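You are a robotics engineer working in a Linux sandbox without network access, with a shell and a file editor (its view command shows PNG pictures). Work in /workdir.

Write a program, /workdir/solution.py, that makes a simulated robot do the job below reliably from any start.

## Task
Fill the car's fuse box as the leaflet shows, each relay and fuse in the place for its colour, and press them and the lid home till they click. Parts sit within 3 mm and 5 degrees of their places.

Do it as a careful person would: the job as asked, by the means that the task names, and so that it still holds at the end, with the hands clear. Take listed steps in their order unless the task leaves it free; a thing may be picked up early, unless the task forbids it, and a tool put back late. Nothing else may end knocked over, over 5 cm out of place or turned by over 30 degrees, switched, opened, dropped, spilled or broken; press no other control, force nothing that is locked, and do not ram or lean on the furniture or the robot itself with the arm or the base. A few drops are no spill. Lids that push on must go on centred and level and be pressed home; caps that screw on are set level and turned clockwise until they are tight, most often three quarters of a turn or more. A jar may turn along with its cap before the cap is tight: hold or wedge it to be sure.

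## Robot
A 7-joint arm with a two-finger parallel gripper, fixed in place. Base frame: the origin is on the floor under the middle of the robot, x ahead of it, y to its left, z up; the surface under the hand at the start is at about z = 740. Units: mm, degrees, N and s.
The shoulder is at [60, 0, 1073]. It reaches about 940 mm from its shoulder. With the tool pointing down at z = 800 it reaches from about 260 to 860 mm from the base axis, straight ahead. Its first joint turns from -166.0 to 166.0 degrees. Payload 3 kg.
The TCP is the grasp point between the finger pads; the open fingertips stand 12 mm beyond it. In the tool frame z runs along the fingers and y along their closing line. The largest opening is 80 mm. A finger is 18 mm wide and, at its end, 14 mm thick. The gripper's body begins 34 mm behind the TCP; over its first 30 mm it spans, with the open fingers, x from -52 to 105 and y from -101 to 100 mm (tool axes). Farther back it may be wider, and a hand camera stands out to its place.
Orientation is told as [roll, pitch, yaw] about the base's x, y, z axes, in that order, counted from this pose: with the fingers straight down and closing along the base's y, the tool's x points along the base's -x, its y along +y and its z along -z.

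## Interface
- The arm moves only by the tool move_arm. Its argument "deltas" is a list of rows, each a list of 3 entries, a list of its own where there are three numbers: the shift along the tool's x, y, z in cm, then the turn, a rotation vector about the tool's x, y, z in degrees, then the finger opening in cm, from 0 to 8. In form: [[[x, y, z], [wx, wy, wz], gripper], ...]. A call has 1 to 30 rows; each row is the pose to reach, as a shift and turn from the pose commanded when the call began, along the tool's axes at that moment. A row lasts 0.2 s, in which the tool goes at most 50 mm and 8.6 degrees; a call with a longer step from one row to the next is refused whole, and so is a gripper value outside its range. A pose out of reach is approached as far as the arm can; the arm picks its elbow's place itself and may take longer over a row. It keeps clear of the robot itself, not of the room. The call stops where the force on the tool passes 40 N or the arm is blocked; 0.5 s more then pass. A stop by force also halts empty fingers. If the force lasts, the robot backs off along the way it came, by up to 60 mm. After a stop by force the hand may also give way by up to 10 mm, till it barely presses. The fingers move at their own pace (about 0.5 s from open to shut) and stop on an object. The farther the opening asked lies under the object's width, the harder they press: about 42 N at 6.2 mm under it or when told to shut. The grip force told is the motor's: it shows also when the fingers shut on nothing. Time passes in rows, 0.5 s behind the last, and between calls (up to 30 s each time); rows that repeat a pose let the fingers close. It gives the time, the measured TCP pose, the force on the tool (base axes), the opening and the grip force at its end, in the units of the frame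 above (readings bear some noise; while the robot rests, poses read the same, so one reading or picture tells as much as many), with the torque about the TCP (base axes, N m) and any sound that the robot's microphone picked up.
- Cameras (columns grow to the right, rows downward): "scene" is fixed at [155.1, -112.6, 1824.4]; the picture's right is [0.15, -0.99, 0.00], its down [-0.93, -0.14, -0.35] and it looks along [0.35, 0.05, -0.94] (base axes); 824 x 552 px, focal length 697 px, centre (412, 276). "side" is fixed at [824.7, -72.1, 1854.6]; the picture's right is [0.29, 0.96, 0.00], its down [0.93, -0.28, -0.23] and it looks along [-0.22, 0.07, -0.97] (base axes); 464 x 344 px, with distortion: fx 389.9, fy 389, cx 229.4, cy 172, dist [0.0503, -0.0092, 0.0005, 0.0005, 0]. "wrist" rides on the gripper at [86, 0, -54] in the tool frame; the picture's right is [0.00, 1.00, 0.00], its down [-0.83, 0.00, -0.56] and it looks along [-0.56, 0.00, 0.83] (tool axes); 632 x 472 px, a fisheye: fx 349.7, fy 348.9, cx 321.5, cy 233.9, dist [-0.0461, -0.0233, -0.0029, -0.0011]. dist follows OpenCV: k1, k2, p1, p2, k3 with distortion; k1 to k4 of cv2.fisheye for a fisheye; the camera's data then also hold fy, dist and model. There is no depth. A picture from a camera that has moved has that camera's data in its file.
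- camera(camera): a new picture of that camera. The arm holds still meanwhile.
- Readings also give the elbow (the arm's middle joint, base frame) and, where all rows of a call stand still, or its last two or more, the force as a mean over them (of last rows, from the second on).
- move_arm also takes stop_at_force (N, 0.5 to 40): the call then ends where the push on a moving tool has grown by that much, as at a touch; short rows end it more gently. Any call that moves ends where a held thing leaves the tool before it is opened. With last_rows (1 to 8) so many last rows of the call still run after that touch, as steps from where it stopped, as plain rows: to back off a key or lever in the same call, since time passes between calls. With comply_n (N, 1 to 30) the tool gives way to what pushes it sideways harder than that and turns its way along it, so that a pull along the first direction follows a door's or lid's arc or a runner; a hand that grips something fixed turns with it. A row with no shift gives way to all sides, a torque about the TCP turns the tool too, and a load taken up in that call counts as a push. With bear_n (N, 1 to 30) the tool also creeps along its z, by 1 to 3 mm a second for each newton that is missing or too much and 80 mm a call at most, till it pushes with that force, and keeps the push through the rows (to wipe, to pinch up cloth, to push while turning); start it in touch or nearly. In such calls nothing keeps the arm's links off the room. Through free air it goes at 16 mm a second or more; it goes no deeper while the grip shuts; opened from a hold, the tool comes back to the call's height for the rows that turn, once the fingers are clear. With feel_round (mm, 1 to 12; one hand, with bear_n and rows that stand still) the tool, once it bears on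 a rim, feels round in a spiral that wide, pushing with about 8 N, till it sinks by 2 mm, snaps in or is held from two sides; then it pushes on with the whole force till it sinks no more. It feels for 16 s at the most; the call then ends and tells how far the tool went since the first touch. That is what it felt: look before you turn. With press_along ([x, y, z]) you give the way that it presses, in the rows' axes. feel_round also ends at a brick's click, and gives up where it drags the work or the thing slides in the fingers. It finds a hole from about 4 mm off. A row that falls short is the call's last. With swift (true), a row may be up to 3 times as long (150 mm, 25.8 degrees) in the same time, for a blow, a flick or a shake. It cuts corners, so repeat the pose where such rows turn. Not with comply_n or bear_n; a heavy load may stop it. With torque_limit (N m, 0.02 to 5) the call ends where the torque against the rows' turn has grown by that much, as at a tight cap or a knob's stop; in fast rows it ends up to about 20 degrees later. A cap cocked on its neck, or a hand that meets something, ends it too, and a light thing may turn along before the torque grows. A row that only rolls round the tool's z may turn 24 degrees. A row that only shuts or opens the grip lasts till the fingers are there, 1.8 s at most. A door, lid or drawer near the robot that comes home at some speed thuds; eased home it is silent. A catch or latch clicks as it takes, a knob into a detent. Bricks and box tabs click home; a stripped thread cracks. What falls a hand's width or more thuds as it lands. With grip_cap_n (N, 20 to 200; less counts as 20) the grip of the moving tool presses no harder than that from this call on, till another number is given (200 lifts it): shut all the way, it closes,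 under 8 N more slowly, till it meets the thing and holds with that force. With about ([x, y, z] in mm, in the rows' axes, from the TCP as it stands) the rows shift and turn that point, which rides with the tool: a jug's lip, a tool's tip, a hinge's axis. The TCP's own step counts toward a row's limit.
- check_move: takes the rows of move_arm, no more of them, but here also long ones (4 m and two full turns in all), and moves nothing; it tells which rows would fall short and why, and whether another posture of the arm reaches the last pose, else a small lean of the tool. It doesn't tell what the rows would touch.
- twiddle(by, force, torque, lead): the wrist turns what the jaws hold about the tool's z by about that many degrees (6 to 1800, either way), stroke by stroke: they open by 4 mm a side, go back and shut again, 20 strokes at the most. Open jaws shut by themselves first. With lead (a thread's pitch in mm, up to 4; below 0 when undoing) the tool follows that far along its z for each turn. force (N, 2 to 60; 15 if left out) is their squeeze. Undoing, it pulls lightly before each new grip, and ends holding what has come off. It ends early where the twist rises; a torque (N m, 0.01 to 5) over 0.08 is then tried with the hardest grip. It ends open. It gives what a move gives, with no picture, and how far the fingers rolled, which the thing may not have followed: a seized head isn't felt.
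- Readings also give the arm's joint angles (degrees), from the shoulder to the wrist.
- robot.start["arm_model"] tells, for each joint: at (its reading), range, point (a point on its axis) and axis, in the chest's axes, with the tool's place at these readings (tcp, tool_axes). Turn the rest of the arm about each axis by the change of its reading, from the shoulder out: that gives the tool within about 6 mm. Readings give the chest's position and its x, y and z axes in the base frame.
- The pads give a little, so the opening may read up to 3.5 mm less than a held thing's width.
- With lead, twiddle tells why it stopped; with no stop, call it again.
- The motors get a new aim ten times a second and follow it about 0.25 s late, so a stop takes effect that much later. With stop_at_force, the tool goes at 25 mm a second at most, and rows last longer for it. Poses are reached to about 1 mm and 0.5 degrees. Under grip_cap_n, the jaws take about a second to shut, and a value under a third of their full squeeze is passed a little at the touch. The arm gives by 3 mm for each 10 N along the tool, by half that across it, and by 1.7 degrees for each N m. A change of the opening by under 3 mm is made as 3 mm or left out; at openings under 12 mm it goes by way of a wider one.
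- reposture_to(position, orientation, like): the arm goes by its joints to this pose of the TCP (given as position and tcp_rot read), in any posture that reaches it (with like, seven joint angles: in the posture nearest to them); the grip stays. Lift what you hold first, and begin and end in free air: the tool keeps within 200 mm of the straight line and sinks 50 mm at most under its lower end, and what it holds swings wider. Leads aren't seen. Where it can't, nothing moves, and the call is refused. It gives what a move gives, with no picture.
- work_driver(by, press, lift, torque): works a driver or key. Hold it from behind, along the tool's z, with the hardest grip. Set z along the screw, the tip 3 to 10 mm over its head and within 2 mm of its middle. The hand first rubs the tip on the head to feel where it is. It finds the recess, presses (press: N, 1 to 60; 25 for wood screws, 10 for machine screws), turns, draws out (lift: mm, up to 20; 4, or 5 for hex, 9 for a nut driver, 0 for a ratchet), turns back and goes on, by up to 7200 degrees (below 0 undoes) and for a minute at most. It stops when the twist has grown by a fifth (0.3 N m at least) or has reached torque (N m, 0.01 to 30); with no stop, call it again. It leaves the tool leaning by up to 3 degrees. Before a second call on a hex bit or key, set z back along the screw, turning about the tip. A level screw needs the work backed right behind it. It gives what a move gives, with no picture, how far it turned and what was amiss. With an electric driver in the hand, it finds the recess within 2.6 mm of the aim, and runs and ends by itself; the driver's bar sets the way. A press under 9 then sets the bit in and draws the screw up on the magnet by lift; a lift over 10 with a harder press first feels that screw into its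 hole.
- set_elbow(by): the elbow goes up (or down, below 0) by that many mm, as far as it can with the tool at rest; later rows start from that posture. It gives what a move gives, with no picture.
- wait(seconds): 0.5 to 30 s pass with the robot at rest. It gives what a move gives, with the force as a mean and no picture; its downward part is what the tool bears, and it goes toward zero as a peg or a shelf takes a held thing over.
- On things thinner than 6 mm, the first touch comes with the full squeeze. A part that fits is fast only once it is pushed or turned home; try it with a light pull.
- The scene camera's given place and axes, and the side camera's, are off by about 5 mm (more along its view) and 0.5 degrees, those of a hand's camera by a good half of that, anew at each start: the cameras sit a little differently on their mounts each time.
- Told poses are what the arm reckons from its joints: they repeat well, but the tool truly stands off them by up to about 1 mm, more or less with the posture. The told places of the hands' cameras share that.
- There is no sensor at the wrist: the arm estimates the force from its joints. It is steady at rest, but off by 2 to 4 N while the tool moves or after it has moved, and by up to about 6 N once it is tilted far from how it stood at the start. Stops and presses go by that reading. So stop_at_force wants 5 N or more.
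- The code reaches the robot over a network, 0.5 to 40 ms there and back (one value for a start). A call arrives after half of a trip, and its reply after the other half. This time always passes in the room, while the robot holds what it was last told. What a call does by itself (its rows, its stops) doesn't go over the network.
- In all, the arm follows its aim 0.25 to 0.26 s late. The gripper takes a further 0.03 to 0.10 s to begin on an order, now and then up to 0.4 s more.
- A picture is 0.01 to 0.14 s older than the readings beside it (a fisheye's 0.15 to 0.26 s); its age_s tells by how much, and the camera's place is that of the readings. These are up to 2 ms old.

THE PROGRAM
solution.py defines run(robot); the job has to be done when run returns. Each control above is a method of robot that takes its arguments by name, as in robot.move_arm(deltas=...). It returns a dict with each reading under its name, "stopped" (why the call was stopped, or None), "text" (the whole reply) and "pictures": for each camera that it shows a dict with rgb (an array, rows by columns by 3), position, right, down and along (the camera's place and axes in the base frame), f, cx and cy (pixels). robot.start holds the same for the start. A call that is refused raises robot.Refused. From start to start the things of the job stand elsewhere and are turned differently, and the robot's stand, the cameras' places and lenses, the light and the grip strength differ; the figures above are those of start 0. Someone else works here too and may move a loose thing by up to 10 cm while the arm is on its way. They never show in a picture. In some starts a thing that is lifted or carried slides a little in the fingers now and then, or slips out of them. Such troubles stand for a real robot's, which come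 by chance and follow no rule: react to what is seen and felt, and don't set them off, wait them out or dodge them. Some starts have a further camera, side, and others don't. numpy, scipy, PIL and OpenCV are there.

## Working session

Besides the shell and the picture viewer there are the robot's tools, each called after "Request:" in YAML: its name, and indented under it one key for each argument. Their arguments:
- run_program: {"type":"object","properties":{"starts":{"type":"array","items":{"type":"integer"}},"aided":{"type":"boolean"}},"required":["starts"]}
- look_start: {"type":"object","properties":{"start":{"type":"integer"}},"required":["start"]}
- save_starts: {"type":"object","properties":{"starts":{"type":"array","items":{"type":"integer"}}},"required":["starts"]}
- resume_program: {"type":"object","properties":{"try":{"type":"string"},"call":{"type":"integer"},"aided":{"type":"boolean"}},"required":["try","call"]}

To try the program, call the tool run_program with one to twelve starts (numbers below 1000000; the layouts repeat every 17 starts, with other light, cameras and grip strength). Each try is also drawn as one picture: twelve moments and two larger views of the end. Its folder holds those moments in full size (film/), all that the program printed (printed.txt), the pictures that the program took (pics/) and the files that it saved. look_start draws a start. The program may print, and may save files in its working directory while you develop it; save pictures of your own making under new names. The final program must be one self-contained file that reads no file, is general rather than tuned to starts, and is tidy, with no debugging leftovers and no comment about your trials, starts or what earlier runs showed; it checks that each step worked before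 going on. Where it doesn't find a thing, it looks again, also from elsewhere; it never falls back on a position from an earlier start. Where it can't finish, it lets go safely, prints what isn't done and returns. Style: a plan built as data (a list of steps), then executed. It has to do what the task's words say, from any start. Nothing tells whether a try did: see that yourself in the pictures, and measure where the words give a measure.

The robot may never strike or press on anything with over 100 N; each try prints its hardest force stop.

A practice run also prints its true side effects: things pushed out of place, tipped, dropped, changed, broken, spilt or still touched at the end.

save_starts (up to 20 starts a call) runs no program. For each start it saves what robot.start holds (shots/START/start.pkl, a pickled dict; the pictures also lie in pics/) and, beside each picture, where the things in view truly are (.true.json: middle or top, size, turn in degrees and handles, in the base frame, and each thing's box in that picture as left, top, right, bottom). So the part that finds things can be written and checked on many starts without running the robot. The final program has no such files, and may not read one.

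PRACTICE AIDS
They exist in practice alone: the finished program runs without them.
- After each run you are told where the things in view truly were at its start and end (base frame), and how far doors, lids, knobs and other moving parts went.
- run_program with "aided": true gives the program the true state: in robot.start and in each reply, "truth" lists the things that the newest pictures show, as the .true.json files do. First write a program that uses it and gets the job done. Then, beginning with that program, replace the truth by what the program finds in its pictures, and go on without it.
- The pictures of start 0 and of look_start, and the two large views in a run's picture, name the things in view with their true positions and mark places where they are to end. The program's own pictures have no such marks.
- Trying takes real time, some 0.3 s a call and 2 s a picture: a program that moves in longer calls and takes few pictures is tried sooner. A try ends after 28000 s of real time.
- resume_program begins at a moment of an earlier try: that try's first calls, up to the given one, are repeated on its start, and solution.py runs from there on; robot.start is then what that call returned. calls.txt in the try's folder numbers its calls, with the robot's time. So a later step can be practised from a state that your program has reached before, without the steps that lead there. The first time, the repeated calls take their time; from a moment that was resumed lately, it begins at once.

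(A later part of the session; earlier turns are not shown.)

```bash
cd /workdir; cat src/60_space.py src/65_plans.py
```

```text
# ---------------------------------------------------------------- room for the hand

def surface(low, high, step):
    """Points all over the faces of a block."""
    axes = [np.linspace(a, b, int(np.ceil((b - a) / step)) + 1) for a, b in zip(low, high)]
    points = np.stack(np.meshgrid(*axes), axis=-1).reshape(-1, 3)
    return points[np.any((points == low) | (points == high), axis=1)]


FINGER = np.vstack([surface(*shape, step) for shape, step in zip(hand_blocks(0)[3:6], (3.6, 7, 8))])
BODY = np.vstack([surface(*block((64, 202, 30), z=-64), 10.5), surface(*block((64, 202, 40), z=-104), 22),
                  surface(*block((73, 80, 60), x=68.5, z=-109), 13), surface(*block((21, 70, 60), x=-42.5, z=-106), 14),
                  surface(*block((104, 104, 70), z=-174), 26), surface(*block((124, 124, 110), z=-284), 40)])
WRIST = surface(np.full(3, -70.0), np.full(3, 70.0), 47)
PAD = np.stack(np.meshgrid(np.linspace(-8, 8, 9), [0.0], np.linspace(-4.5, 11.5, 17)), axis=-1).reshape(-1, 3)


def upward(R):
    """The steepest way out from between the pads of a hand so turned."""
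    return unit(UP - R[..., 1] * R[..., 2:, 1])


class Relief:
    """The height of the things on the table, each widened by a margin in millimetres."""

    def __init__(self, around, items, margins=(1, 4, 14)):
        self.around = around
        self.origin = around.grid.origin
        heights = np.full((1601, 1601), TABLE, np.float32)
        for pose, (low, high) in [(item.pose, shape) for item in items for shape in item.blocks]:
            spread = pose.apply(corners(low, high))[:, :2] - self.origin
            (x0, y0), (x1, y1) = np.clip([spread.min(axis=0), spread.max(axis=0) + 2], 0, 1600).astype(int)
            columns, rows = np.meshgrid(np.arange(x0, x1), np.arange(y0, y1))
            above = np.dstack([columns + self.origin[0], rows + self.origin[1], np.full(rows.shape, 2000.0)])
            top = 2000 - entry(pose.inverse().apply(above), -pose.R[2], low, high)
            heights[y0:y1, x0:x1] = np.maximum(heights[y0:y1, x0:x1], top)
        self.tight, self.easy, self.wide = (cv2.dilate(heights, np.ones((2 * m + 1,) * 2, np.uint8)) for m in margins)

    def under(self, points, heights):
        cells = np.clip(np.rint(points[..., :2] - self.origin), 0, 1600).astype(np.int32)
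        return heights[cells[..., 1], cells[..., 0]]

    def spacing(self, points):
        """How far these points are from the nearest thing on the table."""
        grid = self.around.grid
        taken = (self.under(grid.places, self.easy) > TABLE) | self.around.taken
        return sample(np.float32(ndimage.distance_transform_edt(~taken) * grid.cell), grid.cells(points))

    @staticmethod
    def fingers(hands, opening):
        spread = np.asarray(opening)[..., None, None] / 2 * hands.R[..., None, :, 1]
        return np.concatenate([hands.apply(FINGER) + spread, hands.apply(FINGER * [1, -1, 1]) - spread], axis=-2)

    @staticmethod
    def body(hands):
        return np.concatenate([hands.apply(BODY), posture(hands)[0][..., None, :] + WRIST], axis=-2)

    def gap(self, points, heights):
        """The least height of each set of points over the things."""
        return np.min(points[..., 2] - self.under(points, heights), axis=-1)

    def clutter_gap(self, points):
        """The least height of each set of points over the table and what else stands on it."""
        return np.min(points[..., 2] - self.around.height(points), axis=-1)

    def room(self, hands, opening, load=None):
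        """How far hands could sink with a wide berth to everything; load is points of a held thing."""
        points = [self.fingers(hands, opening), self.body(hands)] + ([] if load is None else [hands.apply(load)])
        points = np.concatenate(points, axis=-2)
        return np.minimum(self.gap(points, self.wide), self.clutter_gap(points))


def choices(**options):
    """Every combination of the options, as one array for each."""
    return [grid.ravel() for grid in np.meshgrid(*(np.array(v, float) for v in options.values()), indexing="ij")]


def cheapest(costs, judge, batch=200, limit=8000):
    """The best result of judge, which can only add to these costs; tries the cheap entries first."""
    order, best_cost, best = np.argsort(costs)[:limit], np.inf, None
    for start in range(0, len(order), batch):
        index = order[start:start + batch]
        index = index[costs[index] < best_cost]
        if not len(index):
            break
        extra, result = judge(index)
        k = np.argmin(costs[index] + extra)
        if costs[index[k]] + extra[k] < best_cost:
            best_cost = costs[index[k]] + extra[k]
            best = result(k, best_cost)
    return best


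def strain(hands):
    """A cost for poses near the limits of the arm; infinite beyond them."""
    _, slack, _, last = posture(hands)
    cost = 0.02 * np.maximum(0, 25 - slack) + 0.01 * np.maximum(0, np.abs(last + 45) - 125)
    return np.where(reachable(hands, 5), cost, np.inf)
# ---------------------------------------------------------------- choosing grasps and places

@dataclass
class Grasp:
    """A hand pose with the openings before and after closing."""
    hand: Pose
    opening: float
    width: float
    cost: float
    by_head: bool = False


def shunned(hands, failures, radius=12.0):
    """A cost for hand poses like those that have failed before."""
    cost = np.zeros(len(hands.p))
    for failed in failures:
        alike = np.abs(dot(hands.R[..., 1], failed.R[:, 1])) * dot(hands.R[..., 2], failed.R[:, 2])
        cost += 1.5 * np.exp(-(1 - alike) / 0.03 - (norm(hands.p - failed.p) / radius) ** 2)
    return cost


def crowding(relief, hands, opening):
    """A cost for hands that come close to things; infinite where they would touch."""
    fingers, body = relief.fingers(hands, opening), relief.body(hands)
    free = (relief.gap(fingers, relief.tight) > 0.3) & (relief.gap(body, relief.easy) > 1.8)
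    cost = (0.6 * (relief.gap(fingers, relief.easy) < 0.3) + 0.08 * np.clip(6 - relief.gap(body, relief.wide), 0, 6)
            + 0.06 * np.maximum(0, -relief.clutter_gap(fingers)) + 0.1 * np.maximum(0, 4 - relief.clutter_gap(body)))
    return np.where(free, cost, np.inf)


def pad_contact(hands, part_pose, axis, low, high):
    """The area over which the poorer of the two pads meets a block's faces across this axis."""
    local = part_pose.inverse() @ hands
    pads, closing = local.apply(PAD), local.R[:, None, :, 1]
    others = np.arange(3) != axis
    areas = []
    for face in (low[axis], high[axis]):
        hits = (pads + closing * ((face - pads[..., axis]) / closing[..., axis])[..., None])[..., others]
        areas.append(2.0 * np.all((hits > low[others]) & (hits < high[others]), axis=-1).sum(axis=1))
    return np.minimum(*areas)


def plan_head_grasp(part, relief, seats, failures=()):
    """A grasp from which the part can go straight into one of its seats (its two ways round)."""
    kind = part.kind
    flip, pitch, across, rise, gap = choices(flip=(0, 180), pitch=np.arange(-24, 25, 6), across=np.arange(-10, 11),
                                             rise=(2.5,), gap=(5, 3))
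    R = hand_turn(flip, pitch)
    overhang = 12 * np.cos(np.radians(pitch)) + 9 * np.abs(np.sin(np.radians(pitch)))
    depth = np.minimum(4.0, kind.seat + kind.half[2] - BOX_TOP - overhang - rise)
    grips = Pose(np.stack([across, 0 * across, kind.half[2] - depth], axis=1), R)
    hands = part.pose @ grips
    contact = pad_contact(hands, part.pose, 1, -kind.half, kind.half)
    seated = np.min([strain(seat @ grips) + 0.5 * ((seat @ grips).R[:, :, 0] @ seats[0].R[:, 0] < 0) for seat in seats],
                    axis=0)
    costs = (0.02 * np.abs(pitch) + 0.03 * np.abs(across) + 0.3 * (gap < 4) + 40 / np.maximum(contact, 1)
             + strain(hands) + seated + shunned(hands, failures) + np.where(contact < 45, np.inf, 0))
    width = 2 * kind.half[1]

    def judge(index):
        opening = width + 2 * gap[index]
        shut = relief.gap(relief.fingers(hands[index], width), relief.tight) > 0.3
        return (np.where(shut, crowding(relief, hands[index], opening), np.inf),
                lambda k, cost: Grasp(hands[index[k]], opening[k], width, cost, True))

    return cheapest(costs, judge)


def laying_tilt(faces):
    """Degrees by which a part must drop onto its broad face, given that face's normal in the tool frame."""
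    pitch = np.arange(-30, 51, 5)
    ups = hand_turn(0 * pitch, pitch)[:, 2]
    return np.degrees(np.arccos(np.clip(np.abs(faces @ ups.T).max(axis=-1), 0, 1)))


def plan_lift(part, relief, failures=()):
    """Any grasp from above that takes the part up."""
    kind, pose = part.kind, part.pose
    axis, side, skew, pitch, roll, along, gap = choices(
        axis=[k for k in range(3) if abs(pose.R[2, k]) < 0.75], side=(-1, 1), skew=np.arange(-40, 41, 10),
        pitch=(0, -10, 10, -20, 20, -30, 30, 42), roll=(0, -6, 6, -12, 12, -20, 20), along=(0, -4, 4, -8, 8), gap=(5, 2.5))
    axis = axis.astype(int)
    closing = pose.R.T[axis] * side[:, None]
    slope = np.degrees(np.arcsin(closing[:, 2]))
    R = hand_turn(heading(closing) - 90 + skew, pitch, roll)
    outline = pose.apply(kind.corners)
    spans = R[:, :, 1] @ (outline - pose.p).T
    width = spans.max(axis=1) - spans.min(axis=1)
    hands = Pose(pose.p + R[:, :, 1] * (spans.max(axis=1) - width / 2)[:, None] - 8 * R[:, :, 2]
                 + along[:, None] * np.cross(upward(R), R[:, :, 1]), R)
    costs = (np.array([0.4, 0.0, 0.4])[axis] + 0.03 * np.abs(skew) + 0.012 * np.abs(pitch) + 0.01 * np.abs(roll)
             + 0.05 * np.abs(roll - slope) + np.where(axis == 2, 0.2, 0.05) * np.abs(along) + 0.4 * (gap < 4)
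             + np.interp(laying_tilt(pose.R[:, 0] @ R), [0, 10, 42, 50], [0, 0, 0.8, 2.5])
             + strain(hands) + shunned(hands, failures))

    def judge(index):
        trial, opening = hands[index], width[index] + 2 * gap[index]
        trial = trial.shifted(upward(trial.R) * ((outline[:, 2].min() + 12 - trial.p[:, 2]))[:, None])
        for _ in range(2):
            lack = np.max([0.8 - relief.gap(relief.fingers(trial, span), relief.tight) for span in (opening, width[index])]
                          + [2.2 - relief.gap(relief.body(trial), relief.easy)], axis=0)
            trial = trial.shifted(upward(trial.R) * (np.maximum(lack, 0) / upward(trial.R)[:, 2])[:, None])
        contact = np.zeros(len(index))
        for k in set(axis[index]):
            same = axis[index] == k
            contact[same] = pad_contact(trial[same], pose, k, -kind.half, kind.half)
            if k == 2:
                pins = pad_contact(trial[same], pose, k, kind.prongs[0] - [2.5, 0, 0], kind.prongs[1] + [2.5, 0, 0])
                contact[same] = np.minimum(contact[same], np.where(pins > 60, 2 * pins, 0))
        extra = np.interp(contact, [30, 60, 120], [2.5, 0.9, 0]) + crowding(relief, trial, opening) + strain(trial)
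        return (np.where(contact < 30, np.inf, extra), lambda k, cost: Grasp(trial[k], opening[k], width[index[k]], cost))

    return cheapest(costs, judge)


@dataclass
class Drag:
    """Shut fingers on top of a part, and the shift that draws it into the open."""
    hand: Pose
    shift: np.ndarray
    cost: float


def plan_drag(part, relief, failures=()):
    """A way to slide a part that the fingers cannot get round to where they can."""
    kind, pose = part.kind, part.pose
    bearing, length = choices(bearing=np.arange(0, 360, 10), length=(20, 35, 50, 70, 95))
    shifts = length[:, None] * level(bearing)
    outline = pose.apply(np.vstack([surface(low + np.minimum(2, (high - low) / 2), high - np.minimum(2, (high - low) / 2), 7)
                                    for low, high in part.blocks]))
    swept = outline + shifts[:, None, None] * np.linspace(0.1, 1, 10)[:, None, None]
    blocked = np.mean(relief.under(swept, relief.tight) > swept[..., 2] + 1, axis=-1).max(axis=-1)
    smothered = np.mean(relief.around.height(swept[:, 3:]) > TABLE + 1, axis=(1, 2))
    ends = pose.p + shifts
    way_costs = (np.interp(relief.spacing(ends), [12, 25, 42], [3, 0.8, 0]) + 40 * blocked + 6 * smothered + 0.006 * length
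                 + np.interp(reach(ends), [770, 860], [0, 1]) + np.where(relief.around.inside(ends) > 45, 0, np.inf))
    way, yaw, pitch, roll = choices(way=np.argsort(way_costs)[:24], yaw=np.arange(0, 360, 15),
                                    pitch=(0, -12, 12, -22, 22, -32, 32), roll=(0, -8, 8))
    way, R = way.astype(int), hand_turn(yaw, pitch, roll)
    tips = corners(*block((18, 28, 0), z=12)) @ np.swapaxes(R, 1, 2)
    weights = np.exp(-(tips[..., 2:] - tips[..., 2:].min(axis=1, keepdims=True)))
    top = pose.p + kind.half[np.argmax(np.abs(pose.R[2]))] / np.abs(pose.R[2]).max() * UP
    hands = Pose(top - (tips * weights).sum(axis=1) / weights.sum(axis=1), R)
    costs = (1.4 + way_costs[way] + 0.012 * np.abs(pitch) + 0.04 * np.abs(roll) + strain(hands)
             + strain(hands.shifted(shifts[way])) + shunned(hands, failures))

    def judge(index):
        extra = np.max([crowding(relief, hands[index].shifted(share * shifts[way[index]]), 0.0)
                        for share in np.linspace(0, 1, 5)], axis=0)
        return extra, lambda k, cost: Drag(hands[index[k]], shifts[way[index[k]]], cost)

    return cheapest(costs, judge, batch=100, limit=3000)


def plan_seating(kind, held, width, seats, relief):
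    """Which of its two ways round the held part can be pushed home in, if any."""
    hands = stack(seats) @ held.inverse()
    steady = (abs(width + 0.8 - 2 * kind.half[1]) < 1.2 and abs(held.R[1, 1]) > 0.99 and held.R[2, 2] < -0.85)
    fingers, body = relief.fingers(hands, width + 5), relief.body(hands)
    free = (relief.gap(fingers, relief.tight) > -0.8) & (relief.gap(body, relief.easy) > 1) & (relief.clutter_gap(body) > 0)
    costs = np.where(free & steady, strain(hands) + 0.5 * (hands.R[:, :, 0] @ seats[0].R[:, 0] < 0), np.inf)
    return int(np.argmin(costs)) if np.isfinite(costs.min()) else None


def plan_lid_grasp(lid, relief, failures=()):
    """A grasp across the lid's handle."""
    flip, pitch, roll, along = choices(flip=(0, 180), pitch=(0, -8, 8, -16, 16, -24, 24, -32, 32),
                                       roll=(0, -5, 5, -10, 10), along=(0, -9, 9, -18, 18))
    R = hand_turn(flip, pitch, roll)
    width, opening = 13.7, 30.0
    lowest = np.min(relief.fingers(Pose(np.zeros((len(R), 3)), R), opening)[..., 2], axis=1)
    hands = lid.pose @ Pose(np.stack([along, 0 * along, LID_HEIGHT + 2.5 - lowest], axis=1), R)
    costs = 0.03 * np.abs(pitch) + 0.2 * np.abs(roll) + 0.04 * np.abs(along) + strain(hands) + shunned(hands, failures)
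    return cheapest(costs, lambda index: (crowding(relief, hands[index], opening),
                                          lambda k, cost: Grasp(hands[index[k]], opening, width, cost)))


def berths(kind):
    """Poses, in the lid's frame, of a part that lies on the lid with its head near an edge."""
    inset = 13 + kind.half[2]
    places = [(side * (95.5 - inset), y, 90 - 90 * side) for side in (1, -1) for y in (0, -30, 30)]
    places += [(x, side * (58.5 - inset), 90 * side) for side in (1, -1) for x in (-62, 62)]
    return stack([Pose(np.array([x, y, LID_HEIGHT + kind.half[0]]), turn("z", yaw) @ turn("y", 90))
                  for x, y, yaw in places])


def end_on(rests):
    """Nearly level hands that take lying parts by the head."""
    return Pose(rests.p + 10 * rests.R[..., 2] + 8 * UP, hand_turn(heading(rests.R[..., 2]), 78.0))


def berth_costs(rests, relief):
    """How hard it is to reach the heads of parts that lie like this."""
    hands = end_on(rests)
    costs = 0
    for swing in (-10, 0, 10):
        swung = Pose(hands.p, turn("z", swing) @ hands.R)
        body = relief.body(swung)
        room = np.minimum(relief.gap(body, relief.easy), relief.clutter_gap(body))
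        costs = costs + np.minimum(strain(swung) + 3.0 * (room < 4), 3.0 if swing else np.inf) / (2 if swing else 1)
    return costs


def plan_lay(kind, held, width, rests, rest_costs, relief):
    """The hand pose that sets a held part down at one of the rests, on its broad face if it can."""
    rest, face, tip, tilt = choices(rest=range(len(rest_costs)), face=(0, 180, 90, 270),
                                    tip=(0, -8, 8, -16, 16, -25, 25, -40, 40), tilt=(0, -8, 8, -16, 16, -25, 25, -40, 40))
    rest = rest.astype(int)
    lying = Pose(rests.p[rest], rests.R[rest] @ turn("z", face + tip) @ turn("y", tilt))
    hands = lying @ held.inverse()
    floor = rests.p[rest, 2] - kind.half[0]
    lowest = np.min(lying.apply(kind.corners)[..., 2], axis=1)
    hands = hands.shifted((floor + 0.6 - lowest)[:, None] * UP)
    costs = (rest_costs[rest] + 3.0 * (face % 180 > 0) + 0.03 * np.abs(tip) + 0.04 * np.abs(tilt) + strain(hands)
             + np.where(hands.R[:, 2, 2] < -0.1, 0, np.inf))
    opening = width + 9

    def judge(index):
        trial = hands[index]
        drop = np.max([0.6 - relief.gap(relief.fingers(trial, opening), relief.easy),
                       2.5 - relief.gap(relief.body(trial), relief.easy), np.zeros(len(index))], axis=0)
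        trial = trial.shifted(drop[:, None] * UP)
        return (np.where(drop < 10, 0.25 * drop + crowding(relief, trial, opening), np.inf),
                lambda k, cost: Grasp(trial[k], opening, width, cost))

    return cheapest(costs, judge)


def plan_station(box, parts, relief, held, failures=()):
    """The hand pose that sets the held lid down where it can serve as a rest for turning parts."""
    around = relief.around
    r, bearing, yaw = choices(r=np.arange(280, 661, 20), bearing=azimuth(box.pose.p) + np.arange(-75, 76, 3),
                              yaw=np.arange(0, 180, 15))
    places = SHOULDER + r[:, None] * level(bearing)
    places[:, 2] = TABLE
    lids = Pose(places, turn("z", yaw))
    outline = lids.apply(surface(*block((191, 117, 0)), 30))
    spacing = relief.spacing(outline).min(axis=1)
    margin = around.inside(outline).min(axis=1)
    costs = (np.interp(spacing, [12, 30, 60], [3, 1, 0]) + np.interp(margin, [8, 25, 45], [3, 0.7, 0])
             + 0.004 * np.abs(wrap(bearing - azimuth(box.pose.p))) + np.where((spacing < 12) | (margin < 8), np.inf, 0)
             + np.interp(r, [300, 380], [1, 0]))
    hands = stack([lids @ Pose(np.zeros(3), turn("z", flip)) @ held.inverse() for flip in (0, 180)])
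    strains = strain(hands)
    flips = np.argmin(strains, axis=0)
    hands = hands[flips, np.arange(len(flips))]
    costs += strains.min(axis=0) + shunned(hands, failures, 80)
    for part in parts:
        costs += np.interp(norm(outline - part.pose.p).min(axis=1), [30, 70, 125], [2, 0.5, 0])
    ends = berths(FUSE)[[0, 3]]

    def judge(index):
        extra = np.array([berth_costs(lids[index] @ ends[k], relief) for k in range(2)])
        return extra.min(axis=0) + 0.05 * np.minimum(extra.max(axis=0), 6), lambda k, cost: hands[index[k]]

    return cheapest(costs, judge, batch=60)


def plan_view(target, start, relief, opening, load, things, taken, height):
    """A hand pose that shows the target well, from another side than the cameras that have taken it."""
    yaw, pitch, slant, rise = choices(yaw=azimuth(target) + np.arange(-105, 196, 20), pitch=(0, -15, 15),
                                      slant=(12, 25, 40), rise=(height, 1.3 * height, 1.7 * height))
    eyes = target + rise[:, None] * (UP - np.tan(np.radians(slant))[:, None] * level(yaw))
    R = hand_turn(yaw, pitch)
    hands = Pose(eyes - R @ CAMERA_ON_HAND, R)
    costs = (0.02 * np.abs(slant + pitch - 28) + 0.01 * np.abs(pitch) + 0.015 * np.abs(slant - 25) + 1.5 * (rise / height - 1)
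             + 0.003 * np.abs(wrap(yaw, azimuth(target) + 45) - wrap(hand_angles(start.R)[0], azimuth(start.p) + 45))
             + strain(hands) + np.where((slant + pitch > 3) & (slant + pitch < 45), 0, np.inf))
    for eye in taken:
        costs += 2.0 * np.exp(-(norm(unit(eyes - target) - unit(eye - target)) / 0.5) ** 2)

    def judge(index):
        hidden = [any(thing.hides(target[None], eye)[0] for thing in things) for eye in eyes[index]]
        return (np.where(relief.room(hands[index], opening, load) > 15, 3.0 * np.array(hidden), np.inf),
                lambda k, cost: hands[index[k]])

    return cheapest(costs, judge, batch=40)
```

```bash
cd /workdir; cat src/70_scene.py
```

```text
# ---------------------------------------------------------------- keeping track of the table

class Scene:
    """What is known of the things on the table, and the moves that only serve to see them."""

    def __init__(self, arm, parts):
        self.arm = arm
        self.parts = parts
        self.seated = {}
        self.things = {}
        self.mount = Pose(np.zeros(3), np.eye(3))
        self.wood = self.around = None
        self.held = self.in_hand = None

    @property
    def box(self):
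        return self.things["box"]

    @property
    def lid(self):
        return self.things["lid"]

    @property
    def standing(self):
        return [thing for thing in self.things.values() if thing is not self.held]

    @property
    def loose(self):
        return [part for part in self.parts if part not in self.seated and part is not self.held]

    def relief(self, without=None):
        for part, seat in self.seated.items():
            part.pose = self.box.pose @ seat
        return Relief(self.around, [item for item in list(self.things.values()) + self.parts
                                    if item not in (without, self.held) and item.pose is not None])

    def load(self):
        """Points of the held thing in the tool frame."""
        if self.held is None:
            return None
        return self.in_hand.apply(np.vstack([surface(low, high, 20) for low, high in self.held.blocks]))

    def move(self, poses, **options):
        if not self.arm.follow(poses, **options):
            raise Setback(f"the arm stopped on its way ({self.arm.reading['stopped'] or 'out of reach'})")

    def travel(self, goal, relief=None):
        """Swing over to the goal, as high above the things as need be."""
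        path = sweep(self.arm.aim, goal)
        if self.around is not None:
            room = (relief or self.relief()).room(path, self.arm.width, self.load())
            needed = path.p[:, 2] + np.maximum(0, 14 - room)
            rows = np.arange(len(needed))
            heights = np.max(needed - 14 * np.abs(rows[:, None] - rows), axis=1)
            path = path.shifted((heights - path.p[:, 2])[:, None] * UP)
        path = within_reach(path)
        poses = [path[k] for k in range(1, len(path.p))]
        if norm(path.p[0] - self.arm.aim.p) > 0.5:
            poses = straight(self.arm.aim, path[0], 18) + poses
        if norm(path.p[-1] - goal.p) > 0.1:
            poses += straight(path[-1], goal, 12)
        self.move(poses)

    def look(self):
        self.move([self.arm.aim])
        view = View(self.arm.robot.camera(camera="wrist")["pictures"]["wrist"], self.arm.pose, self.arm.width)
        view.camera = view.told @ self.mount
        return view

    def look_down(self, place, yaw):
        """A picture from high above with this place of the table near its middle."""
        goal = within_reach(Pose(np.append((place - 50 * level(yaw))[:2], 1030.0), hand_turn(yaw)))
        if self.arm.aim.p[2] < 1000 and self.around is None:
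            self.move(straight(self.arm.aim, within_reach(Pose(np.append(self.arm.aim.p[:2], 1030.0), self.arm.aim.R))))
        self.travel(goal)
        return self.look()

    def look_close(self, target, views, height=170.0):
        """A picture of the target from nearby, from another side than these views."""
        relief = self.relief()
        goal = plan_view(target, self.arm.aim, relief, self.arm.width, self.load(), self.standing,
                         [view.camera.p for view in views], height)
        if goal is None:
            return self.look_down(target, azimuth(target))
        self.travel(goal, relief)
        return self.look()

    def first_bearing(self):
        """The direction in which to look for the box."""
        if "box" in self.things:
            return azimuth(self.box.pose.p)
        bearing = azimuth(self.arm.aim.p)
        views = [View(self.arm.robot.camera(camera="scene")["pictures"]["scene"])]
        pose, quality = search_shape(BOX, views, SHOULDER + 450 * level(bearing), 560)
        return azimuth(pose.p) if quality > 0.4 else bearing

    def find_things(self, views, middle, radius):
        """The box, the stands and the lid, as far as the pictures show them."""
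        found = {}
        for name, shape, needed in THINGS:
            if name in self.things and self.things[name] is self.held:
                found[name] = self.held
                continue
            others = [thing for thing in found.values() if thing is not self.held]
            pose, quality = search_shape(shape, views, middle, radius, others, self.wood)
            log("found", name, pose and pose.p, pose and pose.yaw, quality)
            if quality > needed:
                found[name] = Thing(name, shape, pose)
        return found

    def survey(self):
        """Look over the whole table afresh."""
        bearing = self.first_bearing()
        middle, views = SHOULDER + 580 * level(bearing), []
        for r, swings in ((480, (-28, 0, 28)), (680, (36, 12, -12, -36)), (400, (-55, -25, 25, 55))):
            places = [SHOULDER + r * level(bearing + swing) for swing in swings]
            places.sort(key=lambda place: azimuth(place) * np.sign(bearing - azimuth(self.arm.aim.p)))
            views += [self.look_down(place, azimuth(place)) for place in places]
            self.wood = wood_colour(views, middle)
            found = self.find_things(views, middle, 600)
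            if len(found) == len(THINGS):
                break
        if "box" not in found or "lid" not in found:
            raise Setback("the box or its lid is nowhere to be seen")
        self.things = found
        stands = [thing.pose.p for thing in found.values() if thing.shape in (FUSE_STAND, RELAY_STAND)]
        stands.sort(key=lambda place: norm(place - self.arm.aim.p))
        for place, swings in zip(stands, ((-55, 10, 75, 140), (140, 75, 10, -55))):
            views += [self.look_down(place, azimuth(place) + swing) for swing in swings]
        self.mount = fit_mount([thing for thing in self.standing if thing.shape is not LID], views, self.mount)
        if self.lid is not self.held:
            self.lid.pose, _ = search_shape(LID, views, self.lid.pose.p, 60, [], self.wood)
        self.wood = wood_colour(views, self.box.pose.p)
        self.around = Surroundings(views, self.wood, self.standing)
        for part in self.loose:
            part.pose, part.score = None, 0.0
        self.search(self.loose, views, self.box.pose.p, 620)

    def search(self, wanted, views, middle, radius):
        """Find these parts in the pictures, and look closer at those that stay in doubt."""
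        for closer in (True, True, False):
            known = [part for part in self.parts if part.pose is not None and part not in wanted + [self.held]]
            for part in wanted:
                part.pose, part.score = None, 0.0
            find_parts(wanted, known, views, middle, radius, self.wood, self.standing, self.around)
            log("search", [(part.name, part.pose and part.pose.p.round(), round(part.score, 2)) for part in wanted])
            wanted = [part for part in wanted if part.score < CREDIBLE]
            doubted = [part.pose.p for part in wanted if part.pose is not None]
            if not closer or not doubted:
                break
            for place in doubted:
                views.append(self.look_close(place, views))

    def check_things(self, views, place):
        """Follow small shifts of the things near this place; a setback if one has gone."""
        for thing in self.standing:
            if norm((thing.pose.p - place)[:2]) < 230:
                others = [other for other in self.standing if other is not thing]
                seen = sum(len(m.index) for view in views if (m := match_edges(thing.shape, thing.pose, view, 1, others)))
                if seen > 60:
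                    pose, quality = fit_shape(thing.shape, thing.pose, views, ON_TABLE, (4, 2, 1.2), others)
                    log("check", thing.name, seen, quality, pose.p - thing.pose.p, wrap(pose.yaw - thing.pose.yaw))
                    if quality < (0.12 if thing.shape is LID else 0.25):
                        raise Moved(f"the {thing.name} is not where it was")
                    thing.pose = pose

    def measure(self, part, views):
        """Fit the part anew in these pictures; False if they do not show it where it was."""
        pose, score = PartSearch(part.kind, part.colour, part.pose.p, views, self.wood, self.standing).best(part.pose)
        log("measure", part.name, len(views), score, pose and pose.p, pose and pose.p - part.pose.p, pose and pose.R[2])
        if score < CREDIBLE:
            return False
        part.pose, part.score = pose, score
        return True

    def locate(self, part, views):
        """Bring the part and its neighbours up to date with close pictures; search if it has gone."""
        self.check_things(views, part.pose.p)
        if not self.measure(part, views):
            place = part.pose.p
            views[:] = views[-1:]
            for _ in range(3):
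                views.append(self.look_close(place, views, 260.0))
            self.check_things(views, place)
            self.search([part], views, place, 190)
            raise (Setback if part.score > CREDIBLE else Moved)(f"the {part.name} was not where it had been")

    def measure_held(self, view):
        """Fit the held thing's pose in the fingers."""
        seen = copy(view)
        seen.camera = view.hand.inverse() @ view.camera
        seen.clear = np.ones_like(view.clear)
        fingers = Thing("hand", Shape(hand_blocks(view.opening + 1.5), step=40), Pose(np.zeros(3), np.eye(3)))
        item, pose = self.held, self.in_hand
        if item is not self.lid:
            patch = Patch(seen, pose.p, item.colour, self.wood, [])
            x, z, tilt = choices(x=np.arange(-9, 9.1, 0.75), z=np.arange(-6, 12.1, 0.75), tilt=np.arange(-30, 31, 3))
            trials = Pose(pose.p + np.stack([x, 0 * x, z], axis=1), turn("y", tilt) @ pose.R)
            scores = patch.score(item.kind, trials, 0) / (7 * item.kind.half.sum())
            k = np.argmax(scores - 0.012 * np.hypot(x, z) - 0.003 * np.abs(tilt))
            log("  held coarse", x[k], z[k], tilt[k], scores[k])
            pose = trials[k]
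        freedom = np.array([1.0, 0.3, 1.0, 1.0, 3.0, 1.0])
        pose, quality = fit_shape(item.shape, pose, [seen], freedom, (4, 2, 1.2) if item is self.lid else (1.2, 0.8), [fingers])
        log("  held", item.name, quality, pose.p, "change", pose.p - self.in_hand.p,
            Rotation.from_matrix(pose.R @ self.in_hand.R.T).as_rotvec(degrees=True))
        self.in_hand = pose
        item.pose = view.hand @ pose

    def sight_box(self, view):
        """The box's pose as this one picture shows it, so that the camera's own errors cancel."""
        self.check_things([view], self.box.pose.p)
        hiding = list(self.seated) + [self.held] * (self.held is not None)
        pose, quality = fit_shape(BOX, self.box.pose, [view], np.array([2, 2, 2, 0.3, 0.3, 1]), (2, 1.2, 0.8), hiding)
        log("  box", quality, pose.p - self.box.pose.p, turn_between(self.box.pose.R, pose.R))
        return pose

    def standing_proud(self, part, seat, view):
        """By how much the picture shows a part above its seat."""
        rises = np.arange(-2, 14.1, 0.5)
        patch = Patch(view, seat.p, part.colour, self.wood, [self.box] + list(self.seated))
        scores = patch.score(part.kind, Pose(seat.p + rises[:, None] * UP, np.repeat(seat.R[None], len(rises), axis=0)), 0)
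        log("  proud", rises[np.argmax(scores)], scores.max() / (7 * part.kind.half.sum()))
        return rises[np.argmax(scores)]
```

```bash
cd /workdir; cat src/80_job.py; cat dev/hooks.py dev/build.py dev/sheet.py dev/t15.py
```

```text
# ---------------------------------------------------------------- the job

def squeezed(item, pose, width):
    """Where a thing comes to lie in the tool frame as the fingers close on it down to this width."""
    body = corners(*HANDLE) if item.name == "lid" else item.kind.corners
    axis = np.argmax(np.abs(pose.R[1]))
    askew = np.cross(pose.R[:, axis] * np.sign(pose.R[1, axis]), [0, 1, 0])
    turns = spin(np.outer(np.linspace(1, 0, 21), np.degrees(np.arcsin(norm(askew))) * unit(askew))) @ pose.R
    spans = turns[:, 1] @ body.T
    k = np.argmin(np.abs(np.ptp(spans, axis=1) - width - 0.8) + 0.02 * np.arange(21))
    middle = pose.apply(body.mean(axis=0)) if item.name == "lid" else pose.p
    place = middle - turns[k] @ pose.inverse().apply(middle)
    place[1] = -(spans[k].max() + spans[k].min()) / 2
    return Pose(place, turns[k])


class Job:
    """The moves that handle things. Each step is called again until it says that it is done."""

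    def __init__(self, robot, parts):
        self.arm = Arm(robot)
        self.scene = Scene(self.arm, parts)
        self.failures = []
        self.in_work = None
        self.stale = True

    # ---- small moves

    def hover(self, hand, opening):
        """Look at the place of a grasp between the open fingers."""
        self.scene.travel(within_reach(hand.shifted(50 * upward(hand.R)).backed(25)))
        self.arm.grip(max(opening, 50))
        return self.scene.look()

    def line_up(self, goal):
        if norm(goal.p - self.arm.aim.p) > 70 or norm(turn_between(self.arm.aim.R, goal.R)) > 10:
            self.scene.travel(goal)
        else:
            self.scene.move(straight(self.arm.aim, goal, 15))
        self.arm.settle(goal)

    def ease(self, goal, force=8.0):
        """Come gently onto the goal; gives how far above it the hand met something."""
        arm = self.arm
        goal_aim = Pose(goal.p + arm.aim.p - arm.pose.p, arm.aim.R @ arm.pose.R.T @ goal.R)
        return 0.0 if arm.line(goal_aim, 2.0, stop_at_force=force) else max(0.01, arm.pose.p[2] - goal.p[2])

    def lower(self, goal, distance=30.0):
        self.line_up(goal.shifted(distance * upward(goal.R)))
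        return self.ease(goal)

    def rise(self, distance=35.0):
        aim = self.arm.aim
        self.scene.move(straight(aim, within_reach(aim.shifted(distance * upward(aim.R))), 8))

    def take(self, item, grasp):
        """Close the hand on a part or the lid and lift it."""
        arm, scene = self.arm, self.scene
        arm.grip(grasp.opening)
        self.failures.append(grasp.hand)
        short = self.lower(grasp.hand)
        log("take", item.name, "head" if grasp.by_head else "lift", grasp.cost, np.array(hand_angles(grasp.hand.R)).round(),
            "short", short, "off", arm.pose.p - grasp.hand.p)
        if short > 2.5:
            self.rise()
            raise Setback(f"the hand met something beside the {item.name}")
        if not short:
            arm.settle(grasp.hand, 0.4)
        arm.grip(0)
        log("  width", arm.width, "for", grasp.width, arm.force)
        if arm.width < 5:
            arm.grip(grasp.opening)
            self.rise()
            raise Setback(f"the fingers missed the {item.name}")
        scene.held, scene.in_hand = item, squeezed(item, arm.pose.inverse() @ item.pose, arm.width)
        self.rise()
        self.failures.pop()

    def let_go(self, opening):
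        scene = self.scene
        scene.held.pose = self.arm.pose @ scene.in_hand
        scene.held = None
        self.arm.grip(opening)
        self.rise()

    def press(self, home, catch):
        """Push the held thing down to its home, working it round if it catches; True once it has clicked."""
        arm = self.arm
        lag = arm.aim.p - arm.pose.p
        lag[2] = 0
        heard, turned = len(arm.sounds), arm.aim.R

        def beyond(depth, offset=0.0):
            return Pose(home.p + lag + offset - depth * (UP + 0.27 * level(azimuth(home.p))), turned)

        def clicked():
            log("  press", arm.pose.p - home.p, arm.force, arm.width, arm.sounds[heard:], arm.reading["stopped"])
            return any("snap" in sound or "click" in sound for sound in arm.sounds[heard:])

        self.scene.move(straight(arm.aim, beyond(9 - catch), 1.2) + [beyond(9 - catch)])
        for radius in (1.2, 2.0, 2.8, 3.6):
            if clicked() or arm.pose.p[2] < home.p[2] + 1:
                break
            self.scene.move([beyond(9 - catch, radius * level(angle)) for angle in np.arange(0, 391, 30)]
                            + [beyond(9 - catch)])
        if clicked() or arm.pose.p[2] < home.p[2] + catch - 2:
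            self.scene.move(straight(arm.aim, beyond(9), 1.2) + [beyond(9)])
        done = clicked()
        arm.line(Pose(arm.pose.p + 0.5 * UP, turned), 2.0)
        log("  eased", arm.pose.p - home.p, arm.force, (home.inverse() @ arm.pose).p)
        return done

    def recover(self):
        """After a setback: get clear, and note whether the held thing has been lost."""
        arm, scene = self.arm, self.scene
        if scene.held is not None and arm.width < 5:
            item, scene.held = scene.held, None
            place = (arm.pose @ scene.in_hand).p
            item.pose = Pose(np.append(place[:2], ground(place, scene.standing) + 8), item.pose.R)
            self.stale |= item is scene.lid
        if arm.aim.p[2] < 900:
            arm.line(within_reach(arm.aim.shifted(30 * upward(arm.aim.R))), 8)

    # ---- parts

    def seats(self, kind, pocket):
        """The two ways round in which a part sits in a pocket, in the box's frame."""
        return [Pose(np.array([*pocket, kind.seat - TABLE]), turn("z", yaw)) for yaw in (0, 180)]

    def plan_for(self, part, pocket):
        """The best next move for a loose part: take it by the head, lift it anyhow or drag it."""
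        relief = self.scene.relief(without=part)
        seats = [self.scene.box.pose @ seat for seat in self.seats(part.kind, pocket)]
        plans = [plan_head_grasp(part, relief, seats, self.failures)]
        if plans[0] is None or plans[0].cost > 3.0:
            plans = [plans[0] and replace(plans[0], cost=plans[0].cost - 2), plan_lift(part, relief, self.failures)]
            if plans[1] is None or plans[1].cost > 1.5:
                plans.append(plan_drag(part, relief, self.failures))
        return min((plan for plan in plans if plan), key=lambda plan: plan.cost, default=None)

    def pick(self, part, pocket):
        scene = self.scene
        views = [scene.look_close(part.pose.p, [])]
        scene.locate(part, views)
        plan = self.plan_for(part, pocket)
        if plan:
            views.append(self.hover(plan.hand, getattr(plan, "opening", 0)))
            scene.locate(part, views)
        for other in scene.loose:
            if other is not part and other.pose is not None and norm(other.pose.p - part.pose.p) < 60:
                scene.measure(other, views)
        plan = self.plan_for(part, pocket)
        if plan is None:
            raise Moved(f"there is no way to get at the {part.name}")
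        if isinstance(plan, Drag):
            self.drag(part, plan)
        else:
            self.take(part, plan)

    def drag(self, part, plan):
        arm = self.arm
        arm.grip(0)
        self.failures.append(plan.hand)
        short = self.lower(plan.hand.shifted(-7 * UP))
        log("drag", part.name, plan.cost, plan.shift, np.array(hand_angles(plan.hand.R)).round(), "short", short)
        if 0 < short < 13:
            start = arm.aim.shifted(-3 * UP)
            arm.line(start, 1.0)
            sink = max(0.0, part.pose.p[2] - part.kind.half[0] - TABLE) if abs(part.pose.R[2, 0]) > 0.7 else 0.0
            arm.line(start.shifted(plan.shift - min(sink, 4) * UP), 4.0, stop_at_force=14)
            log("  dragged", arm.pose.p - start.p, arm.force, arm.reading["stopped"])
            part.pose = part.pose.shifted(0.9 * (arm.pose.p - start.p) * [1, 1, 0])
        self.rise()
        arm.grip(50)

    def lay(self, part):
        """Set the held part down on the lid, from where the hand can take it by the head."""
        arm, scene = self.arm, self.scene

        def plan():
            relief, rests = scene.relief(), scene.lid.pose @ berths(part.kind)
            release = plan_lay(part.kind, scene.in_hand, arm.width, rests, berth_costs(rests, relief), relief)
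            if release is None:
                raise Setback(f"there is no place to lay the {part.name}")
            return release

        scene.travel(plan().hand.shifted(45 * UP))
        view = scene.look()
        scene.check_things([view], scene.lid.pose.p)
        scene.measure_held(view)
        release = plan()
        short = self.lower(release.hand, 16)
        log("lay", part.name, release.cost, np.array(hand_angles(release.hand.R)).round(), "short", short)
        self.let_go(release.opening)

    def insert(self, part, pocket):
        """Push the held part into its pocket; None if the hand does not hold it the right way for that."""
        arm, scene = self.arm, self.scene
        seats, box = self.seats(part.kind, pocket), scene.box.pose
        clear = BOX_TOP + 7 - (part.kind.seat - part.kind.tip)
        for attempt in range(5):
            way = plan_seating(part.kind, scene.in_hand, arm.width, [scene.box.pose @ seat for seat in seats], scene.relief())
            if way is None:
                return self.lay(part)
            seat = box @ seats[way]
            home = Pose(seat.p, turn("z", seat.yaw)) @ scene.in_hand.inverse()
            above = home.shifted(clear * UP)
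            settled = attempt and norm(above.p - arm.pose.p) < 2.5 and norm(turn_between(arm.pose.R, above.R)) < 2.5
            if attempt:
                self.line_up(above)
            else:
                scene.travel(above.shifted(12 * UP))
                self.line_up(above)
            if settled:
                break
            view = scene.look()
            scene.measure_held(view)
            box = scene.sight_box(view)
        log("insert", part.name, np.array(hand_angles(home.R)).round(), home.p)
        if self.ease(home.shifted(12 * UP)):
            raise Setback(f"the {part.name} met the rim of its pocket")
        arm.settle(home.shifted(12 * UP))
        done = self.press(home, 5.0)
        self.let_go(arm.width + 8)
        view = scene.look()
        seat = scene.sight_box(view) @ seats[way]
        proud = scene.standing_proud(part, seat, view)
        if done and proud < 3:
            scene.seated[part] = seats[way]
        else:
            part.pose = seat.shifted(proud * UP)
            raise Setback(f"the {part.name} is not home")

    # ---- the steps

    def fit(self, kind, colour, pocket):
        scene = self.scene
        if scene.held is not None:
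            self.insert(scene.held, pocket)
        else:
            if self.in_work is None or self.in_work.pose is None:
                found = [part for part in scene.loose if (part.kind, part.colour) == (kind, colour) and part.pose]
                if not found:
                    raise Moved(f"no {colour} {kind.name} is to be seen")
                self.in_work = min(found, key=lambda part: getattr(self.plan_for(part, pocket), "cost", np.inf))
            self.pick(self.in_work, pocket)
        if self.in_work in scene.seated:
            self.in_work = None
            return True
        return False

    def take_lid(self):
        scene = self.scene

        def plan():
            grasp = plan_lid_grasp(scene.lid, scene.relief(), self.failures)
            if grasp is None:
                raise Moved("the lid's handle is out of reach")
            return grasp

        views = [scene.look_close(scene.lid.pose.apply(LID_HEIGHT * UP), [], 200.0)]
        views.append(self.hover(plan().hand, 0))
        scene.check_things(views, scene.lid.pose.p)
        scene.lid.pose, quality = fit_shape(LID, scene.lid.pose, views, ANYHOW, (3, 2, 1.2))
        log("lid", quality, scene.lid.pose.p, scene.lid.pose.R[2])
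        self.take(scene.lid, plan())

    def park_lid(self):
        scene = self.scene
        if scene.held is None:
            self.take_lid()

        def plan():
            hand = plan_station(scene.box, [part for part in scene.loose if part.pose], scene.relief(), scene.in_hand, self.failures)
            if hand is None:
                raise Moved("there is no free place for the lid")
            return hand

        scene.measure_held(scene.look())
        hand = plan()
        station = hand @ scene.in_hand
        scene.travel(hand.shifted(30 * UP))
        scene.measure_held(scene.look())
        hand = station @ scene.in_hand.inverse()
        short = self.lower(hand.shifted(-3 * UP), 20)
        log("park", station.p, station.yaw, "short", short)
        if short > 8:
            self.failures.append(hand)
            raise Setback("the lid met something where it was to stand")
        self.let_go(30)
        scene.lid.pose = flat_pose(*scene.lid.pose.p[:2], scene.lid.pose.yaw)
        return True

    def close_lid(self):
        arm, scene = self.arm, self.scene
        if scene.held is None:
            self.take_lid()
        box = scene.box.pose
        for attempt in range(5):
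            homes = stack([flat_pose(*box.p[:2], box.yaw + flip, box.p[2] + 31) for flip in (0, 180)]) @ scene.in_hand.inverse()
            home = homes[np.argmin(strain(homes) + 0.001 * np.abs(posture(homes)[3]))]
            above = home.shifted(48 * UP)
            settled = attempt and norm(above.p - arm.pose.p) < 2.5 and norm(turn_between(arm.pose.R, above.R)) < 1.5
            if not attempt:
                scene.travel(above.shifted(10 * UP))
            self.line_up(above)
            if settled:
                break
            view = scene.look()
            scene.measure_held(view)
            box = scene.sight_box(view)
        short = self.ease(home)
        log("close", home.p, "short", short)
        done = self.press(home, max(short, 3.0))
        self.let_go(30)
        if not done:
            raise Setback("the lid did not click")
        return True

    def withdraw(self):
        self.arm.grip(80)
        self.rise(120)
        return True


@dataclass(frozen=True)
class Step:
    title: str
    action: object
    arguments: tuple = ()


RELAYS = ["white", "black", "blue", "black", "green"]
FUSES = ["blue", "orange", "yellow", "green", "yellow", "red", "green", "orange"]
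FILLING = ([(RELAY, colour, pocket) for colour, pocket in zip(RELAYS, RELAY_POCKETS)]
           + [(FUSE, colour, pocket) for colour, pocket in zip(FUSES, FUSE_POCKETS)])
PLAN = ([Step("stand the lid on the table as a rest", Job.park_lid)]
        + [Step(f"press the {colour} {kind.name} home", Job.fit, (kind, colour, pocket)) for kind, colour, pocket in FILLING]
        + [Step("press the lid home", Job.close_lid), Step("take the hand away", Job.withdraw)])


def run(robot):
    job = Job(robot, [Part(kind, colour) for kind, colour, _ in FILLING])
    for number, step in enumerate(PLAN):
        log("=====", step.title)
        for _ in range(16):
            try:
                if job.stale:
                    job.scene.survey()
                    job.stale = False
                if step.action(job, *step.arguments):
                    break
            except Setback as setback:
                print(f"{step.title}: {setback}")
                log("!!!!!", setback)
                job.stale |= isinstance(setback, Moved)
                job.recover()
        else:
            print("Not done: " + "; ".join(step.title for step in PLAN[number:]))
            return
    print("Done.")
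import sys,pickle; sys.path.insert(0,'/workdir/dev')
import sol
from sol import *
VIEWS=[]
_look=Scene.look
def look(self):
    v=_look(self); P=lambda p:None if p is None else (p.p,p.R)
    n=len(VIEWS); VIEWS.append(n)
    log('view',n,self.arm.pose.p,np.array(hand_angles(self.arm.pose.R)).round(),'t',self.arm.reading['t'])
    pickle.dump(dict(pic=dict(rgb=cv2.imencode('.png',v.rgb)[1],position=v.told.p,right=v.told.R[:,0],down=v.told.R[:,1],along=v.told.R[:,2],f=v.focal[0],fy=v.focal[1],cx=v.centre[0],cy=v.centre[1],dist=v.fisheye,model='fisheye'),
        hand=P(v.hand),opening=v.opening,mount=P(self.mount),wood=self.wood,held=self.held and self.held.name,in_hand=P(self.in_hand),
        things={k:P(t.pose) for k,t in self.things.items()},parts=[(p.name,P(p.pose)) for p in self.parts]),open(f'view{n:03d}.pkl','wb'))
    return v
Scene.look=look
def allparts(): return [Part(RELAY,c) for c in 'white black blue black green'.split()]+[Part(FUSE,c) for c in 'blue orange yellow green yellow red green orange'.split()]
import glob,sys,os
os.chdir('/workdir')
parts=[open(f).read().strip('\n') for f in sorted(glob.glob('src/*.py'))]
txt=parts[0]+'\n\n'+'\n\n\n'.join(parts[1:])+'\n'
open('dev/sol.py','w').write(txt)
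if len(sys.argv)>1: open('solution.py','w').write(txt)
from d import *
ims=[]
for n in eval(sys.argv[2]):
    v=rview(sys.argv[1],n); im=(255*(v.rgb/255.)**.8).astype(np.uint8)
    if len(sys.argv)>3:
        for t in v.things: draw(im,v,t.shape,v.hand@v.in_hand if t.name==v.held else t.pose,(0,255,255))
        for t in v.parts: draw(im,v,t.shape,t.pose,(255,0,255))
    cv2.putText(im,str(n),(40,30),0,.8,(255,255,255),2); ims.append(cv2.resize(im,None,fx=.8,fy=.8,interpolation=cv2.INTER_AREA))
save('a.png',grid(ims,3))
from d import *
for i in eval(sys.argv[1]):
    S,th,P=world(i); box=th[0]; t0=time.time(); out=[]
    J=Job.__new__(Job); J.failures=[]; J.scene=sc=Scene(None,P); sc.around=S; sc.things={'box':box,'a':th[1],'b':th[2]}
    for kind,col,pocket in FILLING:
        c=[(J.plan_for(p,pocket),p) for p in sc.loose if p.name==f'{col} {kind.name}']
        g,part=min(c,key=lambda x:x[0].cost if x[0] else 99); txt=describe(g,part); p0=part.pose.p
        for _ in range(3):
            if not isinstance(g,Drag): break
            part.pose=part.pose.shifted(.9*g.shift); J.failures.append(g.hand); g=J.plan_for(part,pocket); txt+=' > '+describe(g,part)
        if 'D' in txt or g is None or g.cost>1.8: out.append(f"   {part.name} {p0.round()} {txt}")
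        sc.seated[part]=J.seats(kind,pocket)[0]
    print(i,round(time.time()-t0)); print('\n'.join(out),flush=True)
```

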